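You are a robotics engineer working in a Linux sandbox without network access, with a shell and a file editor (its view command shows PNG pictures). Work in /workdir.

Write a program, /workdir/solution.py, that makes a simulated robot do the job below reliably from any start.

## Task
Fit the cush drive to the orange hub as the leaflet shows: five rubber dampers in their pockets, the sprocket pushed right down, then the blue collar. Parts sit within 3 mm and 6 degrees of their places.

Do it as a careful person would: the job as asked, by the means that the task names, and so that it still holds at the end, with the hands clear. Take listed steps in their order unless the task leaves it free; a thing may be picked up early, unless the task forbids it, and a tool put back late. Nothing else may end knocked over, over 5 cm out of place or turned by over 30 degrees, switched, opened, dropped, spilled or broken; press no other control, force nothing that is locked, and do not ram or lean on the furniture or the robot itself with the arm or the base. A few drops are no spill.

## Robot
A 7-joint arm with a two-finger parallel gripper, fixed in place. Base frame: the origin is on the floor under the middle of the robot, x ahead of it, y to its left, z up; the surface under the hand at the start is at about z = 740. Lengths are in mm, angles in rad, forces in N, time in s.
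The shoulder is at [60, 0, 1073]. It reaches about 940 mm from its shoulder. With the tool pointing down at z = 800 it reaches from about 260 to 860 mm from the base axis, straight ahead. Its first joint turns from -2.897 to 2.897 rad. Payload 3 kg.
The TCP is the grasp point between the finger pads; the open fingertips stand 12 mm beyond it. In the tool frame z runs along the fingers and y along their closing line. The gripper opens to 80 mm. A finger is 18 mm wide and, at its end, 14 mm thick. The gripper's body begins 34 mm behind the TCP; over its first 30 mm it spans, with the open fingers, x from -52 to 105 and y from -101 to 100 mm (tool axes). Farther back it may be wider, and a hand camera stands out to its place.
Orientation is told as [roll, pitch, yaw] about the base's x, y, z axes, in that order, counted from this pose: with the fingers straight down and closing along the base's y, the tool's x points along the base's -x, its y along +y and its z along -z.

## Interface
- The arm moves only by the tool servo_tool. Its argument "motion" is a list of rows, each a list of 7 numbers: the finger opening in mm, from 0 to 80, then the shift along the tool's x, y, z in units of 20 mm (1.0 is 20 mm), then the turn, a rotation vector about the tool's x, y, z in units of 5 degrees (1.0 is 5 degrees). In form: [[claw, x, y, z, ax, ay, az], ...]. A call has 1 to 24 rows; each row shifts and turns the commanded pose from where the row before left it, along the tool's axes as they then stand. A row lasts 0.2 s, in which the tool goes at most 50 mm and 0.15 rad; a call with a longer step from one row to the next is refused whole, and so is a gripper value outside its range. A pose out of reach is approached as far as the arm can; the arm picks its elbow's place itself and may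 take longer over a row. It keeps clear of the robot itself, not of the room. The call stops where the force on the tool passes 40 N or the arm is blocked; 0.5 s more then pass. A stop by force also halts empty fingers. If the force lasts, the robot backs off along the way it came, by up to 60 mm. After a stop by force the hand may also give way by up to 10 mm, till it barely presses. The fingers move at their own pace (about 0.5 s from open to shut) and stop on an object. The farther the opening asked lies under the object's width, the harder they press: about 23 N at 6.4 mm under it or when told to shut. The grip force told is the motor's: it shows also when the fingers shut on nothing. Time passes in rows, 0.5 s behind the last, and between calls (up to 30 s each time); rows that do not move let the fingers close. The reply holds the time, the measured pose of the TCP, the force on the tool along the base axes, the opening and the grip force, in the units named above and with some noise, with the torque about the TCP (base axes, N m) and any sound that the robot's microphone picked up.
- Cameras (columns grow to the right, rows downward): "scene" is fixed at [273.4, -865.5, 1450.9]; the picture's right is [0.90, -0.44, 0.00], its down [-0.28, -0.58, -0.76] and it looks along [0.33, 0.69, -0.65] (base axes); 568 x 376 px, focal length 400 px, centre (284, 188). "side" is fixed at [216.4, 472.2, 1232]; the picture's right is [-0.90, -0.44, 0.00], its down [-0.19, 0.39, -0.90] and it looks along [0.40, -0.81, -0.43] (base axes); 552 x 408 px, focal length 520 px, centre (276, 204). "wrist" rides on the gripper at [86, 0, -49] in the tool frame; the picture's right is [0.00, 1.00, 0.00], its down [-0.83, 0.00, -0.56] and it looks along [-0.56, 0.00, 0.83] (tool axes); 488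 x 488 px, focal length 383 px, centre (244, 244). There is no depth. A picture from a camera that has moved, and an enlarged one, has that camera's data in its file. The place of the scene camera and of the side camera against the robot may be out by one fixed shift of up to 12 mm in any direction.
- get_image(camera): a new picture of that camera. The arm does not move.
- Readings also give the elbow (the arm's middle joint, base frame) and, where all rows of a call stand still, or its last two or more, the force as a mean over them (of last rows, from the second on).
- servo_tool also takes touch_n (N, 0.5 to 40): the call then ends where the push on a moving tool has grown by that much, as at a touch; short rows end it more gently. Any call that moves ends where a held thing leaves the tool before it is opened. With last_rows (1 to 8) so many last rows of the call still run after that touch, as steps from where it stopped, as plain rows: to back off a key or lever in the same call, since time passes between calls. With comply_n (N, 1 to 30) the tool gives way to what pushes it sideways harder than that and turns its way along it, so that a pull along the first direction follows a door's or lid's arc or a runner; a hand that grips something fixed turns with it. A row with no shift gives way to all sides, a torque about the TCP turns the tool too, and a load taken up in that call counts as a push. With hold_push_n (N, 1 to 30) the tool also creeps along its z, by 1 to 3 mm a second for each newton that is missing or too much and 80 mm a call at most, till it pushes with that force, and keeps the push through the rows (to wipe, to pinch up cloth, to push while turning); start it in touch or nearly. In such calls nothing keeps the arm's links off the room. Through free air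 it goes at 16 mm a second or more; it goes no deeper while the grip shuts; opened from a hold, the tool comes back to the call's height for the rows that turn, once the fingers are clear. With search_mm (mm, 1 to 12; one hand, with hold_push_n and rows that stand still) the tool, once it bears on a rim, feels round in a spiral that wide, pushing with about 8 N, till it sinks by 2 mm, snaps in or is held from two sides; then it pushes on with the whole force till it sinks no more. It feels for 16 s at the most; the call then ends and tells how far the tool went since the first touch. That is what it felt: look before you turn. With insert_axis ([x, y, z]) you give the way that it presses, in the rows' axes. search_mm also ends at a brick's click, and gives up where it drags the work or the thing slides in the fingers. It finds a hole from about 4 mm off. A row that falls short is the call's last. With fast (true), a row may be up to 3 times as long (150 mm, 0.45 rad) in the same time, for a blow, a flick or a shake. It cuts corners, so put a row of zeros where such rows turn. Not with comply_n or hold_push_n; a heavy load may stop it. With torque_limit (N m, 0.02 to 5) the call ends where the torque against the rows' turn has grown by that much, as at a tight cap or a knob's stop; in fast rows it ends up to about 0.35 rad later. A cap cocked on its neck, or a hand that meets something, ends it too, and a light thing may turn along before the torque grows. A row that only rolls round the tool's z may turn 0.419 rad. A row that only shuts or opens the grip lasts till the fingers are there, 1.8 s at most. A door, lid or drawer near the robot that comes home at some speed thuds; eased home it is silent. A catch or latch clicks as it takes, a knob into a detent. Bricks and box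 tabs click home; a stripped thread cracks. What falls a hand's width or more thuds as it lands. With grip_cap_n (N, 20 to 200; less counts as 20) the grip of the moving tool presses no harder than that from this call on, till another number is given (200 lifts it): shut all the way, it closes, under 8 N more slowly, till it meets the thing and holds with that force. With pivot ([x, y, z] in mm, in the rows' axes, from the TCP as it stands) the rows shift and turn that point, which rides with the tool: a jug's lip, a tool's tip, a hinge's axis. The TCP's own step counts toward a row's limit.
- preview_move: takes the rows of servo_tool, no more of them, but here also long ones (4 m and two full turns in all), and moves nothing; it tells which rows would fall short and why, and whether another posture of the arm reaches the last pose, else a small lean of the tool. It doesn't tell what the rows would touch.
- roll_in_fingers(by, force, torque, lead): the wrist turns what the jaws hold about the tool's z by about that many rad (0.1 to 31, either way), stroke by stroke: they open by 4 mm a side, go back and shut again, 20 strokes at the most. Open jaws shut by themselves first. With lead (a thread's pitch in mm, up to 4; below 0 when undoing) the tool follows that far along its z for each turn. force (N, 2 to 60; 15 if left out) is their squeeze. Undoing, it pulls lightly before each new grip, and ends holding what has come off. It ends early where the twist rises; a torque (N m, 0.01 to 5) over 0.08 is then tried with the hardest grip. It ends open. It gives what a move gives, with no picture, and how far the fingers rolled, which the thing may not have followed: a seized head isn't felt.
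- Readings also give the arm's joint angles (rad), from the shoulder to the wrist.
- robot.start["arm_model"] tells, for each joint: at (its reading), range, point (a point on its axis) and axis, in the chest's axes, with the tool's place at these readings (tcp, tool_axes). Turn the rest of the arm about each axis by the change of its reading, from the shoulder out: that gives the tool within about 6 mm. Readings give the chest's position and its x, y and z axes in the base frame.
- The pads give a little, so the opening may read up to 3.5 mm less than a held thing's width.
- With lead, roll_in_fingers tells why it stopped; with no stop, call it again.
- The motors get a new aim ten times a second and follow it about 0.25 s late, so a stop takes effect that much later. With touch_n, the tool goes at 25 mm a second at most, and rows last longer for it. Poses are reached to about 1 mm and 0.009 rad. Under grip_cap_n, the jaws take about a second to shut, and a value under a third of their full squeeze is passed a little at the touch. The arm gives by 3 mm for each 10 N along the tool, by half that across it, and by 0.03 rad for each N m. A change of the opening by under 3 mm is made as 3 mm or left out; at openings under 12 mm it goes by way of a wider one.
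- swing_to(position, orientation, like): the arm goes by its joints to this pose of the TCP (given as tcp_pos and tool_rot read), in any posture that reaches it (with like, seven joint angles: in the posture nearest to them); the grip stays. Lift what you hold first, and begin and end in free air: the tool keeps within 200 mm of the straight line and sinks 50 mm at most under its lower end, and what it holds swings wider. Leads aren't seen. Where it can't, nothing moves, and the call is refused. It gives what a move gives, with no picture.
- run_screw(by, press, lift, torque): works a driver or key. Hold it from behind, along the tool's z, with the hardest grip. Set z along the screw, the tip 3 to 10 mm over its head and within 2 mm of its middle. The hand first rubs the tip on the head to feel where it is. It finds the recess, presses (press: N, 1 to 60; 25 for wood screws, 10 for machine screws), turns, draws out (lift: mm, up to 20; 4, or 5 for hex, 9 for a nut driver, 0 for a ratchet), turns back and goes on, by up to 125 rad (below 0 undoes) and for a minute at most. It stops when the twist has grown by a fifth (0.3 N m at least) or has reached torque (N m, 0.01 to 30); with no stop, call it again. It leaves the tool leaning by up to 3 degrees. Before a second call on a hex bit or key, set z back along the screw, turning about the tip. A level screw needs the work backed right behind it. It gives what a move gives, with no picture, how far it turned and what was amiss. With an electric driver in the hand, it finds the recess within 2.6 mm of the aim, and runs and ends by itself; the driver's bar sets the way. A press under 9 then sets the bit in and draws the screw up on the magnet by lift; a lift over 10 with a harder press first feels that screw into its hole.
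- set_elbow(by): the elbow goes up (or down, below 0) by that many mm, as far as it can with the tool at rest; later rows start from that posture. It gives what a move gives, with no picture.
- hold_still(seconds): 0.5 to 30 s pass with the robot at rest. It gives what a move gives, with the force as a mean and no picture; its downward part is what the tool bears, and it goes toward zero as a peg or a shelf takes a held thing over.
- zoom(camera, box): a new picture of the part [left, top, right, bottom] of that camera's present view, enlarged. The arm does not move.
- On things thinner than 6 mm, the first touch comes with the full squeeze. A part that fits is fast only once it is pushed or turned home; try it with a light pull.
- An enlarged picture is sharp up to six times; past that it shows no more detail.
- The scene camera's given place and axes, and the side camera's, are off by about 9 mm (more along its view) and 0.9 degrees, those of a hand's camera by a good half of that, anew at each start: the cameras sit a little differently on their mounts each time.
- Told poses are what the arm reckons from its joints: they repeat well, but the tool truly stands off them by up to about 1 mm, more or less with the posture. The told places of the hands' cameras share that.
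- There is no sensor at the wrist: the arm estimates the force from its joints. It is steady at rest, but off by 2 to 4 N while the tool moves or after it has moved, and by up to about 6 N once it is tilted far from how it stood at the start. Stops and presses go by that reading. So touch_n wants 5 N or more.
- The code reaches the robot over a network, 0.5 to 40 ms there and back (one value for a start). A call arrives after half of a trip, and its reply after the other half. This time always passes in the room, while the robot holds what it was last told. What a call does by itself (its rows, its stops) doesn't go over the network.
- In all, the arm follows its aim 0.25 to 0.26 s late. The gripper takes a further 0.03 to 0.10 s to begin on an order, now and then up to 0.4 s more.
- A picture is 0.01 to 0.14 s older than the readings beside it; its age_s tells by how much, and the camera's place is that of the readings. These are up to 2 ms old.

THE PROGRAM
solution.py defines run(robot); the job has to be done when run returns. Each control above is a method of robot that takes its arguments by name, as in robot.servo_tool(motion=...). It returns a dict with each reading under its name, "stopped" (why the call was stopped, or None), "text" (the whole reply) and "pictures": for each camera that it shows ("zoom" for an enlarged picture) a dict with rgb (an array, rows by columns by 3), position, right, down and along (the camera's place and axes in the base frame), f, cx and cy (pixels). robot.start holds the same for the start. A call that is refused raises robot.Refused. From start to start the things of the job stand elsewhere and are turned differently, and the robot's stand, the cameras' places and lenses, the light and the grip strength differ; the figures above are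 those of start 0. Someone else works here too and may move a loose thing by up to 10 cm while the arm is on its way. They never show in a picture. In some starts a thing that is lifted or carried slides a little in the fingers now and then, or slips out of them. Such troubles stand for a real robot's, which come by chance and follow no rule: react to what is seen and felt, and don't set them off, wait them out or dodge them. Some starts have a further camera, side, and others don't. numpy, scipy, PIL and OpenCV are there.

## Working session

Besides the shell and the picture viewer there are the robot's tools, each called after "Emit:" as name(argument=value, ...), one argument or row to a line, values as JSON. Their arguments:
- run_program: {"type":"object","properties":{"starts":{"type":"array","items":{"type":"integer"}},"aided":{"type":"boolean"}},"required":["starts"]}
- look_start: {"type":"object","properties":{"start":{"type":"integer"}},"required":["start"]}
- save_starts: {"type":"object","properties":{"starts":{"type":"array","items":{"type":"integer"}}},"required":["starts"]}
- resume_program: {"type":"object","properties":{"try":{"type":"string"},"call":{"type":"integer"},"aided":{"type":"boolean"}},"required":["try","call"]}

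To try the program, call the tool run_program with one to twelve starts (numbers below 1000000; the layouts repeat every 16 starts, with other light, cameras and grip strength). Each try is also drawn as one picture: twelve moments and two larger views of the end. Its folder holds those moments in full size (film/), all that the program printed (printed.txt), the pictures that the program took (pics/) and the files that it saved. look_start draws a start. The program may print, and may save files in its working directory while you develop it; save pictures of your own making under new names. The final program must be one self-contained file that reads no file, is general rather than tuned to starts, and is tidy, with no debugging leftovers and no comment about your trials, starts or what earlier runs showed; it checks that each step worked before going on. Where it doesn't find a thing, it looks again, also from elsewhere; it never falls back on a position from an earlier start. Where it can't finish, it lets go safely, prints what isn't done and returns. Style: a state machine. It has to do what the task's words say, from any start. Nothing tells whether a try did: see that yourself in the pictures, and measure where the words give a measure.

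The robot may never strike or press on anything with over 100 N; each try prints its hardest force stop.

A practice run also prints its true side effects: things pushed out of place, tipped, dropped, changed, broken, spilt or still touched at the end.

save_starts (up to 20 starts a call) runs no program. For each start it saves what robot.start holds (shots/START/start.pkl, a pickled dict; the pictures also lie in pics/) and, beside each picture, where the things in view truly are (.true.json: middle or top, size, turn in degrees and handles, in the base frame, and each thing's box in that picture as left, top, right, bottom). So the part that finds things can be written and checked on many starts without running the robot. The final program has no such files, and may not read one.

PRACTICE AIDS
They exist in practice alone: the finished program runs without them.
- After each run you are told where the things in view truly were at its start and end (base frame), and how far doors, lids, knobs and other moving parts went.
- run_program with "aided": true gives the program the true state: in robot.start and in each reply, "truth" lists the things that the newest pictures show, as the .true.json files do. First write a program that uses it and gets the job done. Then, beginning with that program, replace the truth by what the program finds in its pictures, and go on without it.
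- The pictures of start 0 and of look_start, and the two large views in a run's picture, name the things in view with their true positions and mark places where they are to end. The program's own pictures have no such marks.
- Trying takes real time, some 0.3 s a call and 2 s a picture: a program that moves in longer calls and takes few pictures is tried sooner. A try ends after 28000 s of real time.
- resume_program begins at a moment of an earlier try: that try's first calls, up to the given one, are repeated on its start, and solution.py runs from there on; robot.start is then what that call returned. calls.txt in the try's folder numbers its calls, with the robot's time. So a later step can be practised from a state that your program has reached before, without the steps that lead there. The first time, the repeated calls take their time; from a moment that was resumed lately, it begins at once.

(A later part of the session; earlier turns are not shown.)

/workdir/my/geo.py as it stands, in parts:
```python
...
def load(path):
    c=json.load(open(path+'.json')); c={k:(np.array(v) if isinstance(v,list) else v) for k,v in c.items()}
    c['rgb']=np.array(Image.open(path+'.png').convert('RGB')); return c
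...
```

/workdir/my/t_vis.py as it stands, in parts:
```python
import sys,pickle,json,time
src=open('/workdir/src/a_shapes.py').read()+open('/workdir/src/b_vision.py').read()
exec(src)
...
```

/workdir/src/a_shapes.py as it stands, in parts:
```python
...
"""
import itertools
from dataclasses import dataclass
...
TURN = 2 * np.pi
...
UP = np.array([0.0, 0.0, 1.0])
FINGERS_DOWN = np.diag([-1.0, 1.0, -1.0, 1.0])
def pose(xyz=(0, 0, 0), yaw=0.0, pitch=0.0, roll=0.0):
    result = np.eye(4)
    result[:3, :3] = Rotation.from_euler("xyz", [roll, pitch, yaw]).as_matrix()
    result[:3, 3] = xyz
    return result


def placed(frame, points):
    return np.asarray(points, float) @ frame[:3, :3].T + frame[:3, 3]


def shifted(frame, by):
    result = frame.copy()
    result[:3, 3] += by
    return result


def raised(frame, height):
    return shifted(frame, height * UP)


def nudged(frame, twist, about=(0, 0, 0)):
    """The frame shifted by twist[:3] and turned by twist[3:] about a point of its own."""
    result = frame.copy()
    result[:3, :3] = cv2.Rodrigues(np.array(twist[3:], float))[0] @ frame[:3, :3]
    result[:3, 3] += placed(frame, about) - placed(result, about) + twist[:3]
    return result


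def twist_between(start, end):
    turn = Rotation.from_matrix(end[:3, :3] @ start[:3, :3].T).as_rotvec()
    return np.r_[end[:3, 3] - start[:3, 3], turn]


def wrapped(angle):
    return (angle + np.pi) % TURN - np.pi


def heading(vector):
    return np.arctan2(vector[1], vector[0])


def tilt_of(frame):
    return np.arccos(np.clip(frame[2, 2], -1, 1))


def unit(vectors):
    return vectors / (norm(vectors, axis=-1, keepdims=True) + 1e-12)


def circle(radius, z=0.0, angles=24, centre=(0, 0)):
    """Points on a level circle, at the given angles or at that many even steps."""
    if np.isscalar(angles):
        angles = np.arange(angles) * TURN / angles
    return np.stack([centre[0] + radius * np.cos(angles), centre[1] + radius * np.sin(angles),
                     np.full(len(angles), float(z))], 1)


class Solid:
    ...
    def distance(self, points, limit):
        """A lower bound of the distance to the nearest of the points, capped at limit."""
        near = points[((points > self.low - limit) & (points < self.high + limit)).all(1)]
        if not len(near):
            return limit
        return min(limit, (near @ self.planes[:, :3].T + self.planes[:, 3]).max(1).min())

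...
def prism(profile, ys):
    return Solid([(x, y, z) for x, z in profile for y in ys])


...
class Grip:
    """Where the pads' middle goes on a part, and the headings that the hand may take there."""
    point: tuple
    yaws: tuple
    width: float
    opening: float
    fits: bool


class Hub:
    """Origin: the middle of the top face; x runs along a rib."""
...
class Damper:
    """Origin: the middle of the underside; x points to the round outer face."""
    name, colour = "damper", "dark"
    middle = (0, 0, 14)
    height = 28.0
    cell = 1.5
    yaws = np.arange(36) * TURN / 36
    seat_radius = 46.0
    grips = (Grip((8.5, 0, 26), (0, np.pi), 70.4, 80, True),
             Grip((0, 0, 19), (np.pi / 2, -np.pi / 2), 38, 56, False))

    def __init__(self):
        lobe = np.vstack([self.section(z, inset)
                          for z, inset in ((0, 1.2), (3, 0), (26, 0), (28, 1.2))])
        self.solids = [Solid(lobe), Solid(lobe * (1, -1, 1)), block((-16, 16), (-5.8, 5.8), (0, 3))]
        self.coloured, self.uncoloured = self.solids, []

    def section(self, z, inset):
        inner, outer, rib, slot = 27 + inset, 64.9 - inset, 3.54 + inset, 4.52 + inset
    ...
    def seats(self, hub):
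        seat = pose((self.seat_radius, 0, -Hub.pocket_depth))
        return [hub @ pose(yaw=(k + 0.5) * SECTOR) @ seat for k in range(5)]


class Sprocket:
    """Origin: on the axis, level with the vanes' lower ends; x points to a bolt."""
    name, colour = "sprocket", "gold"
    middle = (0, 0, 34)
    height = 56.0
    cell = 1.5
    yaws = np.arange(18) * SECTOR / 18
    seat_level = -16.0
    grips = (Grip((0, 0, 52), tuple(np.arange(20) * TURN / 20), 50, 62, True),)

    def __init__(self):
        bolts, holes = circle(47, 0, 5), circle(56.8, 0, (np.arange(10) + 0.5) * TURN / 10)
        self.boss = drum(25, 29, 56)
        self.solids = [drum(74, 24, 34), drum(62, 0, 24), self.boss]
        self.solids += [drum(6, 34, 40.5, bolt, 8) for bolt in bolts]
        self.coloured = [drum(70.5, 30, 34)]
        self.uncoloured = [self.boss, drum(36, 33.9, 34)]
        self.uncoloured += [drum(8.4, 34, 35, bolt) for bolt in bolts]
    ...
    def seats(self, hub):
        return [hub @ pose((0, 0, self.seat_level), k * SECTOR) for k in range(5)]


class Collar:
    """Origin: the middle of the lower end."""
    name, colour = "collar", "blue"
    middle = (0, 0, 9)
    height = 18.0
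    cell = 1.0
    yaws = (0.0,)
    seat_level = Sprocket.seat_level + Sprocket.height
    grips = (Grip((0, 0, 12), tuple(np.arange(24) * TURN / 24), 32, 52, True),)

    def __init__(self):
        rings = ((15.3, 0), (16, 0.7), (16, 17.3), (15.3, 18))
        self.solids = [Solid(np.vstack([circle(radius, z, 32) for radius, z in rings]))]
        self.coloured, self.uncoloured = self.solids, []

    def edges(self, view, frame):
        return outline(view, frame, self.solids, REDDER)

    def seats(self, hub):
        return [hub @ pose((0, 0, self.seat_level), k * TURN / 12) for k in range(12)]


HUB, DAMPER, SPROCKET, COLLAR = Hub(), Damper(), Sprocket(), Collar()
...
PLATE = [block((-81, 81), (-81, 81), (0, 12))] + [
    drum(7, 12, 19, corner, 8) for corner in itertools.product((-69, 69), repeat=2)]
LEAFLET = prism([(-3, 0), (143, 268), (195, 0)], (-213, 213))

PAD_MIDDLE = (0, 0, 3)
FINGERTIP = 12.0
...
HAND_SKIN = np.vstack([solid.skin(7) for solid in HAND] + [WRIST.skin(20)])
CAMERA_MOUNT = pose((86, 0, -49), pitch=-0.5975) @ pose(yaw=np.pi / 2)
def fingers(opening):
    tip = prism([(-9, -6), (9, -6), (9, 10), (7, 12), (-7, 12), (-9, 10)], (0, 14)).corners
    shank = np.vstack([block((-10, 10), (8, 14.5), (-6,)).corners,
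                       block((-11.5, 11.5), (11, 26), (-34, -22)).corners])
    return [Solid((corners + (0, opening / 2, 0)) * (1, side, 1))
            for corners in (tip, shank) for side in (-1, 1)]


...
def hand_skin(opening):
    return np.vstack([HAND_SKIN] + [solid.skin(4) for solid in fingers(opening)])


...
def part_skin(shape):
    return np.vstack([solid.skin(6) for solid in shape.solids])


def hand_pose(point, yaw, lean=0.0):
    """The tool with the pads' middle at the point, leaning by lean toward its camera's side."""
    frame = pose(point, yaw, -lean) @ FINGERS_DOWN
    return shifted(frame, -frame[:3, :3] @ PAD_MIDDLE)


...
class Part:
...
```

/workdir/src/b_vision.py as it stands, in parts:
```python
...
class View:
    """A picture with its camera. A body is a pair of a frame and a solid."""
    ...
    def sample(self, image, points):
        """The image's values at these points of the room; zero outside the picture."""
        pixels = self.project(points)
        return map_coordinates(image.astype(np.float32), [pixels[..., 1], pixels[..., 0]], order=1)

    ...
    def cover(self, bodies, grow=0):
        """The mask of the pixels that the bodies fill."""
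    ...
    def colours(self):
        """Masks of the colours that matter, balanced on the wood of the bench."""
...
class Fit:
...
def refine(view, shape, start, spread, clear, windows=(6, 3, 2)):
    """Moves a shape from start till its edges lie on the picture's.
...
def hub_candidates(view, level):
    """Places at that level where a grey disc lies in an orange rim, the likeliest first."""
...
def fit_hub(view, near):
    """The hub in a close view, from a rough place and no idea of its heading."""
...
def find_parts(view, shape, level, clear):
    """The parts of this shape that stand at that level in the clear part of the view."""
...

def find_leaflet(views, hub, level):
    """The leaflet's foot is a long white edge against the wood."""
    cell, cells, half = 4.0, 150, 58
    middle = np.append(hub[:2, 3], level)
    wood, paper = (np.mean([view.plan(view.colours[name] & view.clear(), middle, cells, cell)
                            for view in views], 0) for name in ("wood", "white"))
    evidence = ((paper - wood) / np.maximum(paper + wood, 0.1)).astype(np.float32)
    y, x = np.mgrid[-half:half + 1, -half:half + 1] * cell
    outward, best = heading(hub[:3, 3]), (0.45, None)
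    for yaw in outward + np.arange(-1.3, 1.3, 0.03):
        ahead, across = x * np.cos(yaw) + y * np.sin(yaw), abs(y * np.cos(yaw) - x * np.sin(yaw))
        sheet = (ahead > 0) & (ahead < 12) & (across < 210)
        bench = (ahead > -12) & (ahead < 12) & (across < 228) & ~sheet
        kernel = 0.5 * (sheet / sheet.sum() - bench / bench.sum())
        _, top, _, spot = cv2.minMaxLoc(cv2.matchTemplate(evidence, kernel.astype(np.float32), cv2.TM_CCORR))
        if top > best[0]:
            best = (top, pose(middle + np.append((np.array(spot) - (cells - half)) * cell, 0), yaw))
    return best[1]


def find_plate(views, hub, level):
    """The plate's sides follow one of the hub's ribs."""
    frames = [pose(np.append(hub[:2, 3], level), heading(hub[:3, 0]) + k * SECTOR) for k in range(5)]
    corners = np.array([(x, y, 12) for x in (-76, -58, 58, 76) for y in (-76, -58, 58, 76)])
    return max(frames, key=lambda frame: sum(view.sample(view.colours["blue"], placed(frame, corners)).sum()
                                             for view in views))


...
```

```bash
cd /workdir; python3 - <<'E'
import re
s=open('src/a_shapes.py').read()
s=s.replace('''    """Where the pads' middle goes on a part, and the headings that the hand may take there."""
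    point: tuple
    yaws: tuple
    width: float
    opening: float
    fits: bool
''','''    """Where the pads' middle goes on a part and the line they close along; fits: good for fitting it."""
    point: tuple
    axis: tuple
    width: float
    opening: float
    fits: bool


@dataclass(frozen=True)
class Fitting:
    """How a part goes in. Heights are over its seat; the push is made with the fingertips."""
    mouth: float
    release: float
    touch: float
    push_point: tuple
    push_opening: float
    push_force: float
    tolerance: float
''')
s=s.replace('''    grips = (Grip((8.5, 0, 26), (0, np.pi), 70.4, 80, True),
             Grip((0, 0, 19), (np.pi / 2, -np.pi / 2), 38, 56, False))
''','''    count, lean = 5, 0.175
    grips = (Grip((8.5, 0, 26), (0, 1, 0), 70.4, 80, True), Grip((0, 0, 19), (1, 0, 0), 38, 56, False))
    fitting = Fitting(24, 15.5, 8, (4, 0, 28), 14, 20, 1.6)
''')
s=s.replace('''    grips = (Grip((0, 0, 52), tuple(np.arange(20) * TURN / 20), 50, 62, True),)
''','''    count, lean = 1, 0.0
    grips = tuple(Grip((0, 0, 52), tuple(axis), 50, 62, True) for axis in circle(1, 0, 20)[:10])
    fitting = Fitting(80, 20, 15, (0, 0, 56), 27, 30, 1.8)
''')
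s=s.replace('''    grips = (Grip((0, 0, 12), tuple(np.arange(24) * TURN / 24), 32, 52, True),)
''','''    count, lean = 1, 0.0
    grips = tuple(Grip((0, 0, 13), tuple(axis), 32, 52, True) for axis in circle(1, 0, 24)[:12])
    fitting = Fitting(30, 16, 10, (0, 0, 18), 24, 20, 1.8)
''')
s=s.replace('''LEAFLET = prism([(-3, 0), (143, 268), (195, 0)], (-213, 213))''','''LEAFLET = prism([(-8, 0), (141, 274), (200, 0)], (-220, 220))''')
open('src/a_shapes.py','w').write(s)
E
cat > src/c_arm.py <<'E'


# ----------------------------------------------------------------------- arm

SHOULDER = np.array([60.0, 0.0, 1073.0])
UPPER_ARM, FOREARM, FOREARM_KINK = 326.6, 392.8, 0.2117
HAND_LENGTH, WRIST_OFFSET = 207.0, 88.0
TWIST_MIDDLE, TWIST_SPAN = 0.785, 2.862
ROWS_PER_CALL = 24


class Blocked(Exception):
    """The arm was stopped on its way, or has no clear way."""


class Dropped(Exception):
    """The part is no longer between the fingers."""


def azimuth_of(point):
    return heading(point - SHOULDER)


def radius_of(point):
    return norm((point - SHOULDER)[:2])


def around_shoulder(azimuth, radius, z):
    return circle(radius, z, [azimuth], SHOULDER)[0]


def posture(tool):
    """The arm's stretch, the bend of its wrist and the twist of the hand, with the elbow up."""
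    along = tool[:3, 2]
    flange = tool[:3, 3] - HAND_LENGTH * along
    forearm = unit(flange - SHOULDER)
    for _ in range(3):
        across = unit(forearm - (forearm @ along) * along)
        wrist = flange - WRIST_OFFSET * across - SHOULDER
        stretch = norm(wrist)
        cosine = (stretch ** 2 + FOREARM ** 2 - UPPER_ARM ** 2) / (2 * stretch * FOREARM)
        dip = np.arccos(np.clip(cosine, -1, 1)) + FOREARM_KINK - np.arcsin(wrist[2] / stretch)
        forearm = np.append(np.cos(dip) * unit(wrist[:2]), -np.sin(dip))
    twist = np.arctan2(-across @ tool[:3, 1], -across @ tool[:3, 0])
    return stretch, np.arccos(forearm @ along), TWIST_MIDDLE + wrapped(twist - TWIST_MIDDLE)


def effort(tool):
    """Zero where the arm holds this pose with ease, infinite where it cannot."""
    stretch, bend, twist = posture(tool)
    if not 290 < stretch < 708 or bend < 0.2:
        return np.inf
    strains = [(stretch - 670) / 25, (0.55 - bend) / 0.2, (abs(twist - TWIST_MIDDLE) - TWIST_SPAN + 0.15) / 0.2]
    return np.square(np.maximum(strains, 0)).sum()


def station_of(tool, twist=None):
    """Azimuth, radius, height, yaw past the azimuth, pitch and roll; the yaw runs on with the hand's twist."""
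    roll, pitch, yaw = Rotation.from_matrix((tool @ FINGERS_DOWN)[:3, :3]).as_euler("xyz")
    azimuth, twist = azimuth_of(tool[:3, 3]), posture(tool)[2] if twist is None else twist
    return np.array([azimuth, radius_of(tool[:3, 3]), tool[2, 3],
                     twist + wrapped(yaw - azimuth - twist), pitch, roll])


def tool_at(station):
    return pose(around_shoulder(*station[:3]), station[0] + station[3], *station[4:]) @ FINGERS_DOWN


def sweep(stations, step):
    """Tool poses through the stations, no more than step apart."""
    poses = []
    for start, end in zip(stations, stations[1:]):
        change = end - start
        way = norm([change[0] * max(start[1], end[1]), *change[1:3]])
        turn = max(abs(change[0] + change[3]), abs(change[3])) + norm(change[4:])
        count = int(np.ceil(max(way / step, turn / min(0.14, 0.004 * step)) - 1e-6))
        poses += [tool_at(start + change * (k + 1) / count) for k in range(count)]
    return poses


class Arm:
    """Moves the tool to poses, and keeps track of its aim and of what it holds."""

    def __init__(self, robot):
        self.robot, self.reading = robot, robot.start
        self.aim = self.tool
        self.claw = 80.0
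        self.mount = CAMERA_MOUNT
        self.held_width = None

    @property
    def tool(self):
        return pose(self.reading["tcp_pos"], *self.reading["tool_rot"][::-1]) @ FINGERS_DOWN

    @property
    def opening(self):
        return self.reading["opening"]

    @property
    def station(self):
        return station_of(self.aim, -self.reading["joint angles"][6])

    def follow(self, poses, **options):
        """Runs through the poses; tells whether it got to the last."""
        for first in range(0, len(poses), ROWS_PER_CALL):
            chunk = poses[first:first + ROWS_PER_CALL]
            steps = [inv(start) @ end for start, end in zip([self.aim] + chunk, chunk)]
            rows = [np.r_[self.claw, step[:3, 3] / 20, twist_between(np.eye(4), step)[3:] / np.radians(5)]
                    for step in steps]
            self.reading = self.robot.servo_tool(motion=np.array(rows).tolist(), **options)
            error = twist_between(chunk[-1], self.tool)
            on_aim = not self.reading["stopped"] and norm(error[:3]) < 1.8 and norm(error[3:]) < 0.02
            self.aim = nudged(chunk[-1], 0.3 * error) if on_aim else self.tool
            if self.held_width and self.opening < self.held_width - 9:
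                self.held_width = None
                raise Dropped
            if self.reading["stopped"]:
                return False
        return True

    def line(self, target, step=20.0, **options):
        """Goes straight to the target; tells whether it got there."""
        twist = twist_between(self.aim, target)
        count = int(max(norm(twist[:3]) / step, norm(twist[3:]) / 0.08)) + 1
        return self.follow([nudged(self.aim, twist * (k + 1) / count) for k in range(count)], **options)

    def move(self, target, step=20.0):
        if not self.line(target, step):
            raise Blocked

    def rise(self, height, step=20.0):
        self.move(raised(self.aim, height), step)

    def set_claw(self, opening):
        self.held_width = None
        if opening != self.claw:
            self.claw = opening
            self.follow([self.aim])

    def take_hold(self, width):
        """Shuts the fingers; tells whether something of that width is between them."""
        self.set_claw(0)
        if width - 7 < self.opening < width + 2.5:
            self.held_width = width
        return self.held_width is not None

    def push(self, force, direction, seconds):
        axis = self.aim[:3, :3].T @ direction
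        self.follow([self.aim] * round(seconds / 0.2), hold_push_n=force, insert_axis=axis.tolist())
        self.aim = self.tool

    def look(self):
        view = View(self.robot.get_image(camera="wrist")["pictures"]["wrist"], self.tool, self.opening)
        view.camera = self.tool @ self.mount
        return view

    def fixed_views(self):
        cameras = [name for name in self.robot.start["pictures"] if name != "wrist"]
        return [View(self.robot.get_image(camera=name)["pictures"][name]) for name in cameras]

    def viewpoint(self, point, yaw, distance, lean=0.0, side=0.0):
        """The tool pose that puts the point that far before the camera, and that far to its side."""
        tool = hand_pose((0, 0, 0), yaw, lean)
        return shifted(tool, point - placed(tool @ self.mount, (side, 0, distance)))
E
cat > src/d_bench.py <<'E'


# --------------------------------------------------------------------- bench

ROUGH_BENCH_LEVEL = 740.0
HOVER = 70.0
GATE = Hub.axle_height + 14


@dataclass
class Plan:
    """Take the part with the tool there; it then goes to a seat, or aside for a better grip."""
    part: Part
    grip: Grip
    tool: np.ndarray
    direct: bool


class Bench:
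    """What is known of the things on the bench, and the ways between them."""

    def __init__(self):
        self.hub = self.plate = self.leaflet = None
        self.loose, self.fitted, self.surveys = [], [], []

    @property
    def level(self):
        return ROUGH_BENCH_LEVEL if self.hub is None else self.hub[2, 3] - HUB.height

    def missing(self, shape):
        return shape.count - sum(part.shape is shape for part in self.fitted)

    def free_seats(self, shape):
        taken = [part.frame[:3, 3] for part in self.fitted if part.shape is shape]
        return [seat for seat in shape.seats(self.hub) if all(norm(seat[:3, 3] - spot) > 20 for spot in taken)]

    def fixed_bodies(self):
        fixtures = ((self.hub, HUB.body + [HUB.axle]), (self.plate, PLATE), (self.leaflet, [LEAFLET]))
        bodies = [(frame, solid) for frame, solids in fixtures if frame is not None for solid in solids]
        return bodies + [body for part in self.fitted for body in part.bodies]

    def bodies(self):
        return self.fixed_bodies() + [body for part in self.loose for body in part.bodies]

    def clearance(self, tools, skin, limit=12.0, bodies=None):
        """The least gap, up to limit, between the skin at these tool poses and anything else."""
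        points = np.vstack([placed(tool, skin) for tool in tools])
        low, high = points.min(0) - limit, points.max(0) + limit
        gap = min(limit, points[:, 2].min() - self.level)
        for frame, solid in self.bodies() if bodies is None else bodies:
            corners = placed(frame, solid.corners)
            if (corners.max(0) > low).all() and (corners.min(0) < high).all():
                gap = min(gap, solid.distance(placed(inv(frame), points), limit))
        return gap

    def note(self, view):
        """Brings the list of loose parts up to date with a picture."""
        clear = view.clear(self.fixed_bodies())
        for shape in (DAMPER, SPROCKET, COLLAR):
            if not self.missing(shape):
                continue
            found = [part for part in find_parts(view, shape, self.level, clear) if radius_of(part.middle) < 1000]
            known = []
            for part in (part for part in self.loose if part.shape is shape):
                again = [other for other in found if norm(other.middle - part.middle) < 30]
                if again and again[0].seen_from > 1.5 * part.seen_from and colour_share(view, part, clear) > 0.85:
                    found.remove(again[0])
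                elif again or colour_share(view, part, clear) < 0.4:
                    continue
                known.append(part)
            self.loose = [part for part in self.loose if part.shape is not shape] + known + found

    def route(self, start, target, skin, step):
        """Poses from the station start to the target: up, across as low as is clear, and down."""
        end = station_of(target)
        if self.clearance([target], skin) < 0:
            return None
        for lift, tuck in sorted(itertools.product(range(0, 330, 30), (0, 60, 160)), key=sum):
            top, outmost = min(start[2], end[2]) + lift, max(start[1], end[1]) - tuck
            stations = [start, start.copy(), start.copy(), end.copy(), end.copy(), end]
            for station in stations[1:5]:
                station[2] = max(station[2], top)
            for station in stations[2:4]:
                station[1] = min(station[1], outmost)
            across = sweep(stations[1:5], 30)
            if all(effort(tool) < np.inf and self.clearance([tool], skin) >= 12 for tool in across):
                return sweep(stations, step)
        return None

    def grip_cost(self, tool, grip):
        """What the tightness of the way down to a grip and up from it counts against the grip."""
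        way = [tool @ pose((0, 0, -back)) for back in (0, 20, 45, HOVER)] + [raised(tool, up) for up in (20, 50)]
        gap = self.clearance(way, hand_skin(grip.opening), 4.5)
        wide = self.clearance(way, HAND_SKIN)
        return np.inf if gap < 1.8 or wide < 4 else 0.5 * (4.5 - gap) + 0.25 * (12 - wide)

    def tool_for(self, goal, hold):
        return goal @ inv(hold)

    def seat_options(self, shape, hold):
        """The seats that the arm reaches with a part held like this, with their costs."""
        options = []
        for seat in self.free_seats(shape):
            tool = seat @ inv(hold)
            cost = max(effort(raised(tool, 10)), effort(raised(tool, self.gate_over(seat))))
            if cost < np.inf:
                options.append((cost, seat))
        return sorted(options, key=lambda option: option[0])

    def gate_over(self, seat):
        return self.hub[2, 3] + GATE - seat[2, 3]

    def hand_fits(self, shape, seat, hold, opening):
        """Whether the hand has room to bring the part in far enough to let it go."""
        way = [raised(seat @ inv(hold), shape.fitting.release + up) for up in (-1, 30)]
        return self.clearance(way, HAND_SKIN) > 4 and self.clearance(way, hand_skin(opening)) > 0

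    def best_seat(self, shape, hold, opening):
        options = self.seat_options(shape, hold)
        return next(((cost, seat) for cost, seat in options if self.hand_fits(shape, seat, hold, opening)),
                    (np.inf, None))

    def grip_options(self, part, station):
        """The reachable ways to take the part, each with a first idea of its cost."""
        shape = part.shape
        for grip, flip in itertools.product(shape.grips, (0, np.pi)):
            axis = part.frame[:3, :3] @ grip.axis
            if abs(axis[2]) > 0.25:
                continue
            yaw = heading(axis) - np.pi / 2 + flip
            for lean in np.radians(np.arange(-45, 31, 5)):
                tool = hand_pose(placed(part.frame, grip.point), yaw, lean)
                tool = raised(tool, max(0, self.level + 2.5 - placed(tool, fingers(0)[0].corners)[:, 2].min()))
                cost = effort(tool) + ((lean - shape.lean) / 0.25) ** 2
                if cost < np.inf:
                    change = station_of(tool) - station
                    way = norm([change[0] * station[1], change[1]])
                    yield cost + 0.25 * abs(change[3]) + 0.002 * way, grip, tool

    def plan(self, shape, station):
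        """The cheapest way to take one of the loose parts of this shape, or None."""
        options = [(cost, part, grip, tool) for part in self.loose if part.shape is shape
                   for cost, grip, tool in self.grip_options(part, station)]
        best_cost, best = np.inf, None
        for cost, part, grip, tool in sorted(options, key=lambda option: option[0]):
            if cost >= best_cost:
                break
            seat_cost = np.inf
            if grip.fits and (shape is not DAMPER or tool[:3, 0] @ part.frame[:3, 0] > 0):
                seat_cost = self.best_seat(shape, inv(tool) @ part.frame, grip.opening)[0]
            cost += min(seat_cost, 8.0)
            if cost < best_cost:
                cost += self.grip_cost(tool, grip)
            if cost < best_cost:
                best_cost, best = cost, Plan(part, grip, tool, seat_cost < np.inf)
        return best

    def spot_aside(self, shape, hold, opening):
        """A pose on the open bench, in easy reach, to set the held part down in."""
        options = []
        for turn, radius in itertools.product(np.arange(-0.8, 0.81, 0.1), range(380, 681, 50)):
            spot = around_shoulder(azimuth_of(self.hub[:3, 3]) + turn, radius, self.level)
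            ring = spot + circle(75)
            if max(view.sample(view.colours["wood"], ring).mean() for view in self.surveys) < 0.75:
                continue
            room = self.clearance([pose(spot)], np.array([(0, 0, 200), (0, 0, 201)]) - 0, 0)
            room = min(solid.distance(placed(inv(frame), [spot + 10 * UP]), 140) for frame, solid in self.bodies())
            for yaw in np.arange(-2.0, 1.6, 0.25):
                goal = pose(spot, azimuth_of(spot) + np.pi + yaw)
                cost = effort(goal @ inv(hold)) + (140 - room) / 15 + abs(yaw + 0.25) + abs(radius - 530) / 100
                options.append((cost + abs(turn), goal))
        for cost, goal in sorted(options, key=lambda option: option[0])[:200]:
            way = [raised(goal @ inv(hold), up) for up in (1, 30, 60)]
            if cost < np.inf and self.clearance(way, HAND_SKIN) > 5 and self.clearance(way, hand_skin(opening)) > 0.5:
                return goal
        return None
E
```

```text
(no output)
```

```bash
cd /workdir; python3 - <<'E'
s=open('src/b_vision.py').read()
s=s.replace('''def find_leaflet(views''','''def colour_share(view, part, clear):
    """How much of the part's place in the picture has its colour; nan where that place is mostly hidden."""
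    solids = part.shape.coloured
    corners = placed(part.frame, np.vstack([solid.corners for solid in solids]))
    place = view.cover([(part.frame, solid) for solid in solids]) & clear
    place &= ~view.cover([(part.frame, solid) for solid in part.shape.uncoloured])
    if view.sample(clear, corners).mean() < 0.5 or place.sum() < 20:
        return np.nan
    return view.colours[part.shape.colour][place].mean()


def fit_held(view, shape, guess, clear):
    """The pose of the part between the fingers, where it may have slid or swung away from the guess."""
    spread, windows = (3, 3, 3, 0.1, 0.1, 0.1), (12, 6, 3, 2, 2)
    fit = refine(view, shape, guess, spread, clear, windows)
    if fit.support > 0.8:
        return fit
    evidence = np.where(view.colours[shape.colour], 1.0, -1.0) * clear
    hold = inv(view.tool) @ guess
    starts = [view.tool @ pose((x, 0, z), pitch=swing) @ hold
              for x in (-8, -4, 0, 4, 8) for z in (-4, 0, 4, 8, 12) for swing in np.arange(-0.6, 0.61, 0.15)]

    def overlap(frame):
        place = view.cover([(frame, solid) for solid in shape.coloured])
        return evidence[place & ~view.cover([(frame, solid) for solid in shape.uncoloured[:1]])].sum()

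    fits = [refine(view, shape, start, spread, clear, windows) for start in sorted(starts, key=overlap)[-4:]]
    return max([fit] + fits, key=lambda fit: fit.support)


def find_leaflet(views''')
open('src/b_vision.py','w').write(s)
s=open('src/d_bench.py').read()
s=s.replace("            room = self.clearance([pose(spot)], np.array([(0, 0, 200), (0, 0, 201)]) - 0, 0)\n","")
s=s.replace('''    def tool_for(self, goal, hold):
        return goal @ inv(hold)

''','')
open('src/d_bench.py','w').write(s)
E
cat > src/e_job.py <<'E'


# ----------------------------------------------------------------------- job

ORDER = (DAMPER, SPROCKET, COLLAR)
STATE_LIMIT = 400
# Yaw past the hub's azimuth, distance, lean and sideways offset of the views that calibrate the camera.
CALIBRATION_VIEWS = ((0.0, 240, 0.0, 0), (-1.3, 250, -0.2, 60), (0.3, 280, -0.35, -60),
                     (1.5, 230, 0.17, 40), (2.9, 250, -0.15, -40))


class Job:
    """The state machine: each state is a method that returns the next state."""

    def __init__(self, robot):
        self.arm, self.bench = Arm(robot), Bench()
        self.plan = self.hold = self.seat = None
        self.tries = Counter()

    def run(self):
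        state = self.find_hub
        for _ in range(STATE_LIMIT):
            try:
                state = state()
            except Dropped:
                state = self.after_drop
            except Blocked:
                state = self.back_off
            if state is None:
                return
        self.give_up()

    # -- helpers

    @property
    def shape(self):
        """The kind of part whose turn it is."""
        return next((shape for shape in ORDER if self.bench.missing(shape)), None)

    def tried(self, what, limit):
        """Counts a try at something for the part in turn; tells whether that is over the limit."""
        self.tries[what] += 1
        return self.tries[what] > limit

    def way_to(self, target):
        skin = hand_skin(80 if self.hold is None else self.plan.grip.opening)
        if self.hold is not None:
            skin = np.vstack([skin, placed(self.hold, part_skin(self.plan.part.shape))])
        return self.bench.route(self.arm.station, target, skin, 40 if self.hold is None else 30)

    def travel(self, target):
        way = self.way_to(target)
        if way is None or not self.arm.follow(way):
            raise Blocked

    def look_from(self, tool):
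        """A picture from there, or None where the arm cannot get."""
        way = self.way_to(tool) if effort(tool) < np.inf else None
        if way is None:
            return None
        if not self.arm.follow(way):
            raise Blocked
        return self.arm.look()

    def overview(self, azimuth):
        return self.look_from(hand_pose(around_shoulder(azimuth, 420, self.bench.level + 380), azimuth))

    def measure_hold(self, view):
        """Finds how the part sits between the fingers; tells whether it could be seen."""
        clear = view.clear([body for part in self.bench.fitted + self.bench.loose
                            if part.shape is self.plan.part.shape for body in part.bodies])
        fit = fit_held(view, self.plan.part.shape, view.tool @ self.hold, clear)
        if fit.support > 0.55:
            self.hold = inv(view.tool) @ fit.frame
        return fit.support > 0.55

    def let_go(self):
        self.hold = None
        self.arm.set_claw(self.plan.grip.opening)

    # -- states

    def find_hub(self):
        top = ROUGH_BENCH_LEVEL + HUB.height
        hints = [azimuth_of(spot) for view in self.arm.fixed_views()
                 for spot in hub_candidates(view, top) if radius_of(spot) < 900]
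        here = self.arm.station[0]
        for azimuth in hints[:2] + sorted(np.arange(-2.0, 2.1, 0.5), key=lambda a: abs(a - here)):
            view = self.overview(azimuth)
            for spot in hub_candidates(view, top) if view else []:
                fit = fit_hub(view, spot)
                if fit.support > 0.5 and fit.visible > 0.7:
                    self.bench.hub = fit.frame
                    self.bench.surveys = [view]
                    return self.survey
        return self.give_up

    def survey(self):
        bench = self.bench
        for turn in (-0.45, 0.45):
            bench.surveys.append(self.overview(azimuth_of(bench.hub[:3, 3]) + turn))
        bench.plate = find_plate(bench.surveys, bench.hub, bench.level)
        bench.leaflet = find_leaflet(bench.surveys, bench.hub, bench.level)
        return self.calibrate

    def calibrate(self):
        bench, arm = self.bench, self.arm
        centre, views, fits = bench.hub[:3, 3], [], []
        for yaw, distance, lean, side in CALIBRATION_VIEWS:
            yaw += azimuth_of(centre) + 0.2 * self.tries["calibrate"]
            view = self.look_from(arm.viewpoint(centre, yaw, distance, lean, side))
            fit = fit_hub(view, centre) if view else Fit(None)
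            if fit.support > 0.5:
                views.append(view)
                fits.append(fit)
        hub, mount, error = calibrate(views, fits) if len(views) > 3 else (None, None, np.inf)
        if error > 1.5:
            return self.give_up if self.tried("calibrate", 2) else self.calibrate
        bench.hub, arm.mount = hub, mount
        for view in bench.surveys + views:
            view.camera = view.tool @ mount
        bench.plate = find_plate(bench.surveys, hub, bench.level)
        bench.leaflet = find_leaflet(bench.surveys + views, hub, bench.level)
        for view in bench.surveys + views:
            bench.note(view)
        return self.choose

    def choose(self):
        if self.shape is None:
            return self.finish
        self.plan = self.bench.plan(self.shape, self.arm.station)
        return self.approach if self.plan else self.search

    def search(self):
        """Looks over the bench, from high up and then from all round the hub."""
        bench, arm = self.bench, self.arm
        if self.tried("search", 5):
            return self.give_up
        arm.set_claw(80)
        centre = np.append(bench.hub[:2, 3], bench.level)
        azimuth = azimuth_of(centre)
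        tools = [hand_pose(around_shoulder(azimuth + turn, 420, bench.level + 380), azimuth + turn)
                 for turn in (0, -0.45, 0.45, 0.9, -0.9)]
        tools += [arm.viewpoint(spot, azimuth + yaw, 360, -0.4)
                  for spot in centre + circle(170, 0, azimuth + np.arange(6) * TURN / 6) for yaw in (0,)]
        for tool in tools:
            view = self.look_from(tool)
            if view:
                bench.note(view)
                if bench.plan(self.shape, arm.station):
                    break
        return self.choose

    def approach(self):
        """Hovers over the part and looks again, since it may have been moved."""
        if self.tried("approach", 25):
            return self.give_up
        self.arm.claw = self.plan.grip.opening
        self.travel(self.plan.tool @ pose((0, 0, -HOVER)))
        view = self.arm.look()
        self.bench.note(view)
        self.plan = self.bench.plan(self.shape, self.arm.station)
        if self.plan is None:
            return self.search
        change = twist_between(self.arm.aim, self.plan.tool @ pose((0, 0, -HOVER)))
        sharp = self.plan.part.seen_from < 230 and colour_share(view, self.plan.part, view.clear()) > 0.7
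        return self.grasp if sharp and norm(change[:3]) < 20 and norm(change[3:]) < 0.3 else self.approach

    def grasp(self):
        arm, plan = self.arm, self.plan
        arm.claw = plan.grip.opening
        arm.move(plan.tool @ pose((0, 0, -HOVER + 10)))
        arm.move(plan.tool @ pose((0, 0, -35)))
        if not (arm.line(plan.tool, 4, touch_n=8) and arm.take_hold(plan.grip.width)):
            self.let_go()
            arm.move(plan.tool @ pose((0, 0, -HOVER)))
            return self.approach
        self.hold = inv(arm.tool) @ plan.part.frame
        self.bench.loose.remove(plan.part)
        arm.rise(40, 12)
        self.measure_hold(arm.look())
        return self.carry if plan.direct else self.set_aside

    def set_aside(self):
        """Puts the part down on the open bench, where it can be taken with a better grip."""
        arm, shape = self.arm, self.plan.part.shape
        goal = self.bench.spot_aside(shape, self.hold, self.plan.grip.opening)
        if goal is None or self.tried("set aside", 6):
            return self.give_up
        self.travel(raised(goal, 30) @ inv(self.hold))
        self.measure_hold(arm.look())
        arm.move(raised(goal, 10) @ inv(self.hold))
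        arm.line(raised(goal, -1) @ inv(self.hold), 3, touch_n=6)
        self.let_go()
        self.bench.loose.append(Part(shape, goal, np.inf))
        arm.rise(50)
        return self.choose

    def carry(self):
        """Brings the part over its seat, and lines it up by a picture that shows it with the hub."""
        bench, shape = self.bench, self.plan.part.shape
        self.seat = bench.best_seat(shape, self.hold, self.plan.grip.opening)[1]
        if self.seat is None or self.tried("carry", 8):
            self.tries["carry"] = 0
            return self.set_aside
        self.travel(raised(self.seat, bench.gate_over(self.seat)) @ inv(self.hold))
        view, before = self.arm.look(), self.hold
        if not self.measure_hold(view):
            return self.set_aside
        slip = twist_between(before, self.hold)
        if norm(slip[:3]) > 3 or norm(slip[3:]) > 0.08:
            return self.carry
        hiding = Part(shape, view.tool @ self.hold).bodies + [body for part in bench.fitted for body in part.bodies]
        fit = refine(view, HUB, bench.hub, (0.5, 0.5, 0.1, 1e-4, 1e-4, 0.002), view.clear(hiding, 5), (4, 2, 2))
        if fit.support > 0.5:
            self.seat = fit.frame @ inv(bench.hub) @ self.seat
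        return self.insert

    def insert(self):
        """Lowers the part as far as the fingers have room, and lets go once it is well in."""
        arm, shape = self.arm, self.plan.part.shape
        fitting, seated = shape.fitting, self.seat @ inv(self.hold)
        skin = hand_skin(self.plan.grip.opening)
        lowest = next((up for up in np.arange(0, fitting.release, 0.5)
                       if self.bench.clearance([raised(seated, up)], skin) > 1), fitting.release - 1)
        arm.move(raised(seated, self.bench.gate_over(self.seat) - 4))
        arm.move(raised(seated, fitting.mouth + 6), 15)
        arm.line(raised(seated, lowest), 3, touch_n=fitting.touch)
        if arm.tool[2, 3] - seated[2, 3] > fitting.release:
            arm.move(raised(seated, self.bench.gate_over(self.seat)), 12)
            return self.carry
        top = placed(arm.tool @ self.hold, part_skin(shape))[:, 2].max()
        self.let_go()
        arm.rise(top + 5 - placed(arm.tool, skin)[:, 2].min(), 10)
        return self.press

    def press(self):
        """Pushes the part home with the fingertips; where they stop tells whether it is seated."""
        arm, shape = self.arm, self.plan.part.shape
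        fitting = shape.fitting
        spot = placed(self.seat, fitting.push_point)
        yaw = heading(-self.seat[:3, 0] if shape is DAMPER else -arm.aim[:3, 0])
        tool = hand_pose(spot, yaw, shape.lean) @ pose((0, 0, PAD_MIDDLE[2] - FINGERTIP))
        tips = fingers(fitting.push_opening)[0].corners
        tool = raised(tool, spot[2] - placed(tool, tips)[:, 2].min())
        arm.set_claw(fitting.push_opening)
        arm.move(raised(tool, max(15, placed(arm.aim, tips)[:, 2].min() - spot[2])))
        if arm.line(raised(tool, -6), 3, touch_n=7):
            arm.rise(GATE)
            return self.search
        for force in (fitting.push_force, 30, 30):
            arm.push(force, -UP, 2.4)
            proud = arm.tool[2, 3] - tool[2, 3]
            if proud < fitting.tolerance:
                break
        arm.move(raised(tool, max(proud, 0) + 20), 10)
        arm.claw = 80
        arm.move(raised(tool, GATE + 10))
        if abs(proud) > fitting.tolerance:
            return self.take_out
        self.bench.fitted.append(Part(shape, self.seat))
        self.tries.clear()
        return self.inspect

    def inspect(self):
        self.bench.note(self.arm.look())
        return self.choose

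    def take_out(self):
        return self.give_up

    def after_drop(self):
        self.let_go()
        self.arm.rise(60)
        return self.search

    def back_off(self):
        if self.tried("back off", 4):
            return self.give_up
        self.arm.line(raised(self.arm.aim, 50))
        return self.choose if self.hold is None else self.carry

    def finish(self):
        self.arm.rise(60)
        print("The cush drive is fitted.")

    def give_up(self):
        left = [f"{self.bench.missing(shape)} x {shape.name}" for shape in ORDER if self.bench.missing(shape)]
        print("Not fitted:", ", ".join(left))


def run(robot):
    Job(robot).run()
E
sed -i 's/^import itertools$/import itertools\nfrom collections import Counter/' src/a_shapes.py
cat > src/z_dev.py <<'E'


# ================================================================ development recorder
import pickle, time, traceback, functools
np.set_printoptions(precision=1, suppress=True, linewidth=200)
DEV = {"log": [], "n": 0, "truth": None, "job": None}

def _desc(fr, shape=None):
    p = fr[:3, 3] if shape is None else placed(fr, shape.middle if shape is not SPROCKET else (0, 0, 28))
    return "%s y%.1f t%.1f" % (p, np.degrees(heading(fr[:3, 0])), np.degrees(tilt_of(fr)))

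def _truth(fr, shape):
    th = [t for t in (DEV["truth"] or []) if shape.name in t["name"]]
    if not th: return ""
    p = placed(fr, shape.middle if shape is not SPROCKET else (0, 0, 28))
    b = min(th, key=lambda t: norm(np.array(t["centre"]) - p))
    return " | true %s y%s t%s" % (b["centre"], b["yaw"], b["tilt"])

class Spy:
    def __init__(self, robot):
        self._r = robot; self.start = robot.start
    def __getattr__(self, name):
        f = getattr(self._r, name)
        def g(**k):
            r = f(**k); DEV["n"] += 1
            if "truth" in r and name == "get_image": DEV["truth"] = r["truth"] if isinstance(r["truth"], list) else None
            if name == "servo_tool":
                opts = {a: b for a, b in k.items() if a != "motion"}
                snd = [l for l in r["text"].split("\n") if "sound" in l or "heard" in l]
                if opts or r["stopped"] or snd or DEV.get("verbose"):
                    print("      #%d t%.0f %drows %s -> %s F%s o%.1f g%.0f %s %s" % (DEV["n"], r["t"], len(k["motion"]), {a: b for a, b in opts.items() if a != "insert_axis"}, r["tcp_pos"], r["contact_force"], r["opening"], r["gripper_force"], (r["stopped"] or "")[:70], snd or ""))
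            if name == "get_image":
                job = DEV["job"]
                DEV["log"].append(dict(n=DEV["n"], state=DEV.get("state"), camera=k["camera"], picture=r["pictures"][k["camera"]], tool=job.arm.tool, opening=job.arm.opening, truth=DEV["truth"], mount=job.arm.mount, hold=job.hold, hub=job.bench.hub,
                    fitted=[(p.shape.name, p.frame) for p in job.bench.fitted], loose=[(p.shape.name, p.frame) for p in job.bench.loose], leaflet=job.bench.leaflet, plate=job.bench.plate))
            return r
        return g

def _state(name):
    f = getattr(Job, name)
    @functools.wraps(f)
    def g(self):
        DEV["state"] = name; t = time.process_time()
        r = self.arm.reading
        if name != "choose": print("[%s] #%d t%.0f j3=%.2f j6=%.2f j7=%.2f o%.1f" % (name, DEV["n"], r["t"], r["joint angles"][2], r["joint angles"][5], r["joint angles"][6], r["opening"]))
        out = f(self)
        if name in ("calibrate", "search") and self.bench.hub is not None:
            print("   hub", _desc(self.bench.hub), "mount", twist_between(CAMERA_MOUNT, self.arm.mount) * [1, 1, 1, 1e3, 1e3, 1e3], "leaflet", None if self.bench.leaflet is None else _desc(self.bench.leaflet))
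            for p in self.bench.loose: print("     ", p.shape.name, _desc(p.frame, p.shape), "from %.0f" % p.seen_from)
        if name in ("choose", "approach") and self.plan and self.shape:
            p = self.plan; s = station_of(p.tool)
            print("   plan", p.part.shape.name, _desc(p.part.frame, p.part.shape) + (_truth(p.part.frame, p.part.shape) if name == "approach" else ""), "w", p.grip.width, "direct", p.direct, "r%.0f yaw%.2f lean%.0f eff%.1f" % (s[1], s[3], -np.degrees(s[4]), effort(p.tool)), "cpu%.1f" % (time.process_time() - t))
        if name == "carry" and self.seat is not None: print("   seat", _desc(self.seat))
        return out
    setattr(Job, name, g)

for _n in [n for n in vars(Job) if n in "find_hub survey calibrate choose search approach grasp set_aside carry insert press inspect take_out after_drop back_off finish give_up shake sweep_off shove".split()]: _state(_n)

def _wrap(name, after):
    f = globals()[name]
    def g(*a, **k):
        out = f(*a, **k); after(out, *a, **k); return out
    globals()[name] = g

_wrap("fit_held", lambda o, view, shape, guess, *a: print("   held sup%.2f vis%.2f" % (o.support, o.visible), _desc(o.frame, shape) + _truth(o.frame, shape), "d", twist_between(inv(view.tool) @ guess, inv(view.tool) @ o.frame) * [1, 1, 1, 57.3, 57.3, 57.3]))
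_wrap("fit_hub", lambda o, *a: print("   hubfit sup%.2f vis%.2f" % (o.support, o.visible), _desc(o.frame)))
_wrap("calibrate", lambda o, *a: print("   calibration error %.2f" % o[2]))
_wrap("refine", lambda o, view, shape, start, *a: DEV.get("state") == "carry" and shape is HUB and print("   hub refit sup%.2f vis%.2f" % (o.support, o.visible), twist_between(start, o.frame) * [1, 1, 1, 57.3, 57.3, 57.3]))

def run(robot):
    spy = Spy(robot); job = DEV["job"] = Job(spy); DEV["log"].clear(); DEV["n"] = 0
    t = time.time()
    try:
        job.run()
    except Exception:
        print(traceback.format_exc())
    finally:
        print("calls", DEV["n"], "real %.0f" % (time.time() - t), "sim", job.arm.reading["t"])
        pickle.dump(DEV["log"], open("log.pkl", "wb"))
E
cat > build.py <<'E'
import sys,glob
parts=sorted(glob.glob('/workdir/src/[a-e]_*.py'))
text=''.join(('\n\n' if 'b_vision' in p else '')+open(p).read() for p in parts)
open('/workdir/my/lib.py','w').write(text)
if 'final' not in sys.argv:
    text+=open('/workdir/src/z_dev.py').read()
    for extra in sys.argv[1:]: text+=open(extra).read()
open('/workdir/solution.py','w').write(text)
compile(text,'solution.py','exec'); print(len(text.splitlines()),'lines')
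E
python3 build.py; python3 - <<'E'
import sys; sys.path.insert(0,'/workdir/my')
from lib import *
import pickle
for i in (0,1,6,10):
    r=pickle.load(open(f'/workdir/shots/{i}/start.pkl','rb'))
    t=pose(r['tcp_pos'],*r['tool_rot'][::-1])@FINGERS_DOWN
    print(posture(t),r['joint angles'],station_of(t), abs(tool_at(station_of(t))-t).max())
E
```

```text
1423 lines
(np.float64(408.8830708341761), np.float64(1.2314149031009438), np.float64(-0.14907817794564748)) [0.12, -0.503, 0.024, 2.412, 0.012, 1.232, 0.136] [ 1.48865087e-01  3.97799648e+02  1.13350000e+03 -1.48865087e-01
 -2.00000000e-03  0.00000000e+00] 5.684341886080802e-14
(np.float64(467.50282066661333), np.float64(1.131125315436205), np.float64(-0.6704775254845955)) [0.661, -0.194, 0.009, 2.203, 0.002, 1.131, 0.668] [ 6.70477525e-01  4.90858595e+02  1.10320000e+03 -6.70477525e-01
  0.00000000e+00  0.00000000e+00] 5.684341886080802e-14
(np.float64(433.82388541927446), np.float64(1.226787613335036), np.float64(0.6959510060247299)) [-0.241, -0.445, -0.391, 2.321, -0.175, 1.243, -0.546] [-6.91859551e-01  4.26979156e+02  1.13620000e+03  6.96859551e-01
  2.00000000e-03 -4.33680869e-19] 5.684341886080802e-14
(np.float64(502.7872922587248), np.float64(1.2314538958322463), np.float64(-2.027940248271745)) [1.923, -0.161, 0.098, 2.07, 0.017, 1.23, 2.014] [   2.02794025  508.85039059 1141.1          -2.02794025    0.
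    0.        ] 5.684341886080802e-14
```

Emit:
run_program(
  starts=[0],
  aided=true,
)

```text
start 0: the program ran to its end; ended at 372 s after 255 calls; force stops 0; side effects: none; picture: runs/009_start0/film.png
truly, at the start (base frame, mm): rubber damper middle [515.0, -94.0, 754.0], turned -168.0 degrees; rubber damper middle [616.0, -54.0, 754.0], turned 144.0 degrees; rubber damper middle [562.0, 58.0, 754.0], turned 48.0 degrees; rubber damper middle [664.0, 41.0, 754.0], turned 25.0 degrees; rubber damper middle [733.0, -80.0, 754.0], turned 129.0 degrees; sprocket flange middle [567.0, -418.0, 768.0], turned -165.0 degrees; axle collar middle [577.0, -563.0, 749.0], turned -63.0 degrees
truly, at the end (base frame, mm): rubber damper middle [627.0, -223.0, 818.0], turned 36.0 degrees; rubber damper middle [544.0, -250.0, 818.0], turned -179.0 degrees; rubber damper middle [576.0, -206.0, 818.0], turned 108.0 degrees; rubber damper middle [575.0, -294.0, 818.0], turned -108.0 degrees; rubber damper middle [627.0, -277.0, 818.0], turned -36.0 degrees; sprocket flange middle [590.0, -250.0, 837.0], turned -90.0 degrees; axle collar middle [590.0, -250.0, 874.0], turned -66.0 degrees; leaflet middle [938.0, -316.0, 873.0], turned -92.0 degrees
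0.2, 0.8, -3.3] o49.9 g23  
      #217 t321 5rows {'touch_n': 15} -> [590.6, -249.7, 865.0] F[-0.8, 1.1, -2.2] o49.9 g23  
[press] #219 t323 j3=0.23 j6=0.72 j7=1.30 o61.7
      #222 t327 8rows {'touch_n': 7} -> [590.1, -250.2, 877.5] F[-0.3, -1.6, 1.1] o26.8 g0 stopped in row 8: the force on the tool changed by as much as was aske 
      #223 t330 12rows {'hold_push_n': 30} -> [590.9, -250.1, 877.6] F[-11.4, 3.2, 31.1] o28.1 g3  
[inspect] #225 t332 j3=0.12 j6=0.86 j7=1.48 o79.9
   plan collar [ 576.1 -564.7  749.7] y0.6 t0.0 w 32 direct True r765 yaw-1.52 lean-0 eff0.4 cpu0.9
[approach] #226 t332 j3=0.12 j6=0.86 j7=1.48 o79.9
   plan collar [ 576.7 -563.7  749.5] y2.4 t0.0 | true [577.0, -563.0, 749.0] y-63.0 t0 w 32 direct True r765 yaw-1.48 lean-0 eff0.4 cpu1.1
[approach] #228 t337 j3=-0.05 j6=1.00 j7=1.49 o52.0
   plan collar [ 576.9 -563.9  749.5] y3.8 t0.0 | true [577.0, -563.0, 749.0] y-63.0 t0 w 32 direct True r765 yaw-1.46 lean-0 eff0.4 cpu1.1
[approach] #230 t339 j3=-0.04 j6=0.98 j7=1.47 o52.0
   plan collar [ 576.8 -563.5  749.5] y-4.2 t0.0 | true [577.0, -563.0, 749.0] y-63.0 t0 w 32 direct True r765 yaw-1.34 lean-0 eff0.4 cpu1.2
[approach] #232 t341 j3=-0.04 j6=0.98 j7=1.44 o52.0
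   plan collar [ 577.  -563.6  749.6] y0.9 t0.0 | true [577.0, -563.0, 749.0] y-63.0 t0 w 32 direct True r765 yaw-1.25 lean-0 eff0.4 cpu1.1
[grasp] #234 t343 j3=-0.02 j6=0.99 j7=1.33 o52.0
      #237 t348 9rows {'touch_n': 8} -> [576.8, -563.3, 756.7] F[1.3, 0.2, 1.6] o52.0 g0  
   held sup1.00 vis0.60 [ 576.9 -563.4  789.7] y1.7 t0.4 | true [576.0, -563.0, 789.0] y-63.0 t0 d [ 0.2 -0.3 -0.3  0.1 -0.3 -0.8]
[carry] #240 t350 j3=0.01 j6=0.95 j7=1.26 o31.1
   held sup1.00 vis0.60 [ 591.5 -250.7  915. ] y0.8 t0.6 | true [591.0, -251.0, 914.0] y-65.0 t1 d [ 0.2  0.  -0.2 -0.1  0.4 -1. ]
   hub refit sup0.00 vis0.00 [0. 0. 0. 0. 0. 0.]
   seat [ 590.4 -250.1  864.9] y-0.1 t0.0
[insert] #242 t354 j3=0.07 j6=0.77 j7=1.68 o31.1
      #245 t359 13rows {'touch_n': 10} -> [590.8, -250.3, 881.2] F[-0.5, 0.0, 1.6] o31.1 g23  
[press] #247 t361 j3=0.09 j6=0.72 j7=1.72 o52.0
      #250 t364 7rows {'touch_n': 7} -> [590.6, -249.8, 895.7] F[1.2, -0.4, 1.4] o24.1 g0 stopped in row 7: the force on the tool changed by as much as was aske 
      #251 t367 12rows {'hold_push_n': 20} -> [591.0, -250.3, 895.5] F[-5.5, 2.9, 20.0] o25.0 g2  
[inspect] #253 t370 j3=0.08 j6=0.91 j7=1.70 o79.9
[finish] #254 t370 j3=0.08 j6=0.91 j7=1.70 o79.9
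The cush drive is fitted.
calls 255 real 157 sim 371.6
```

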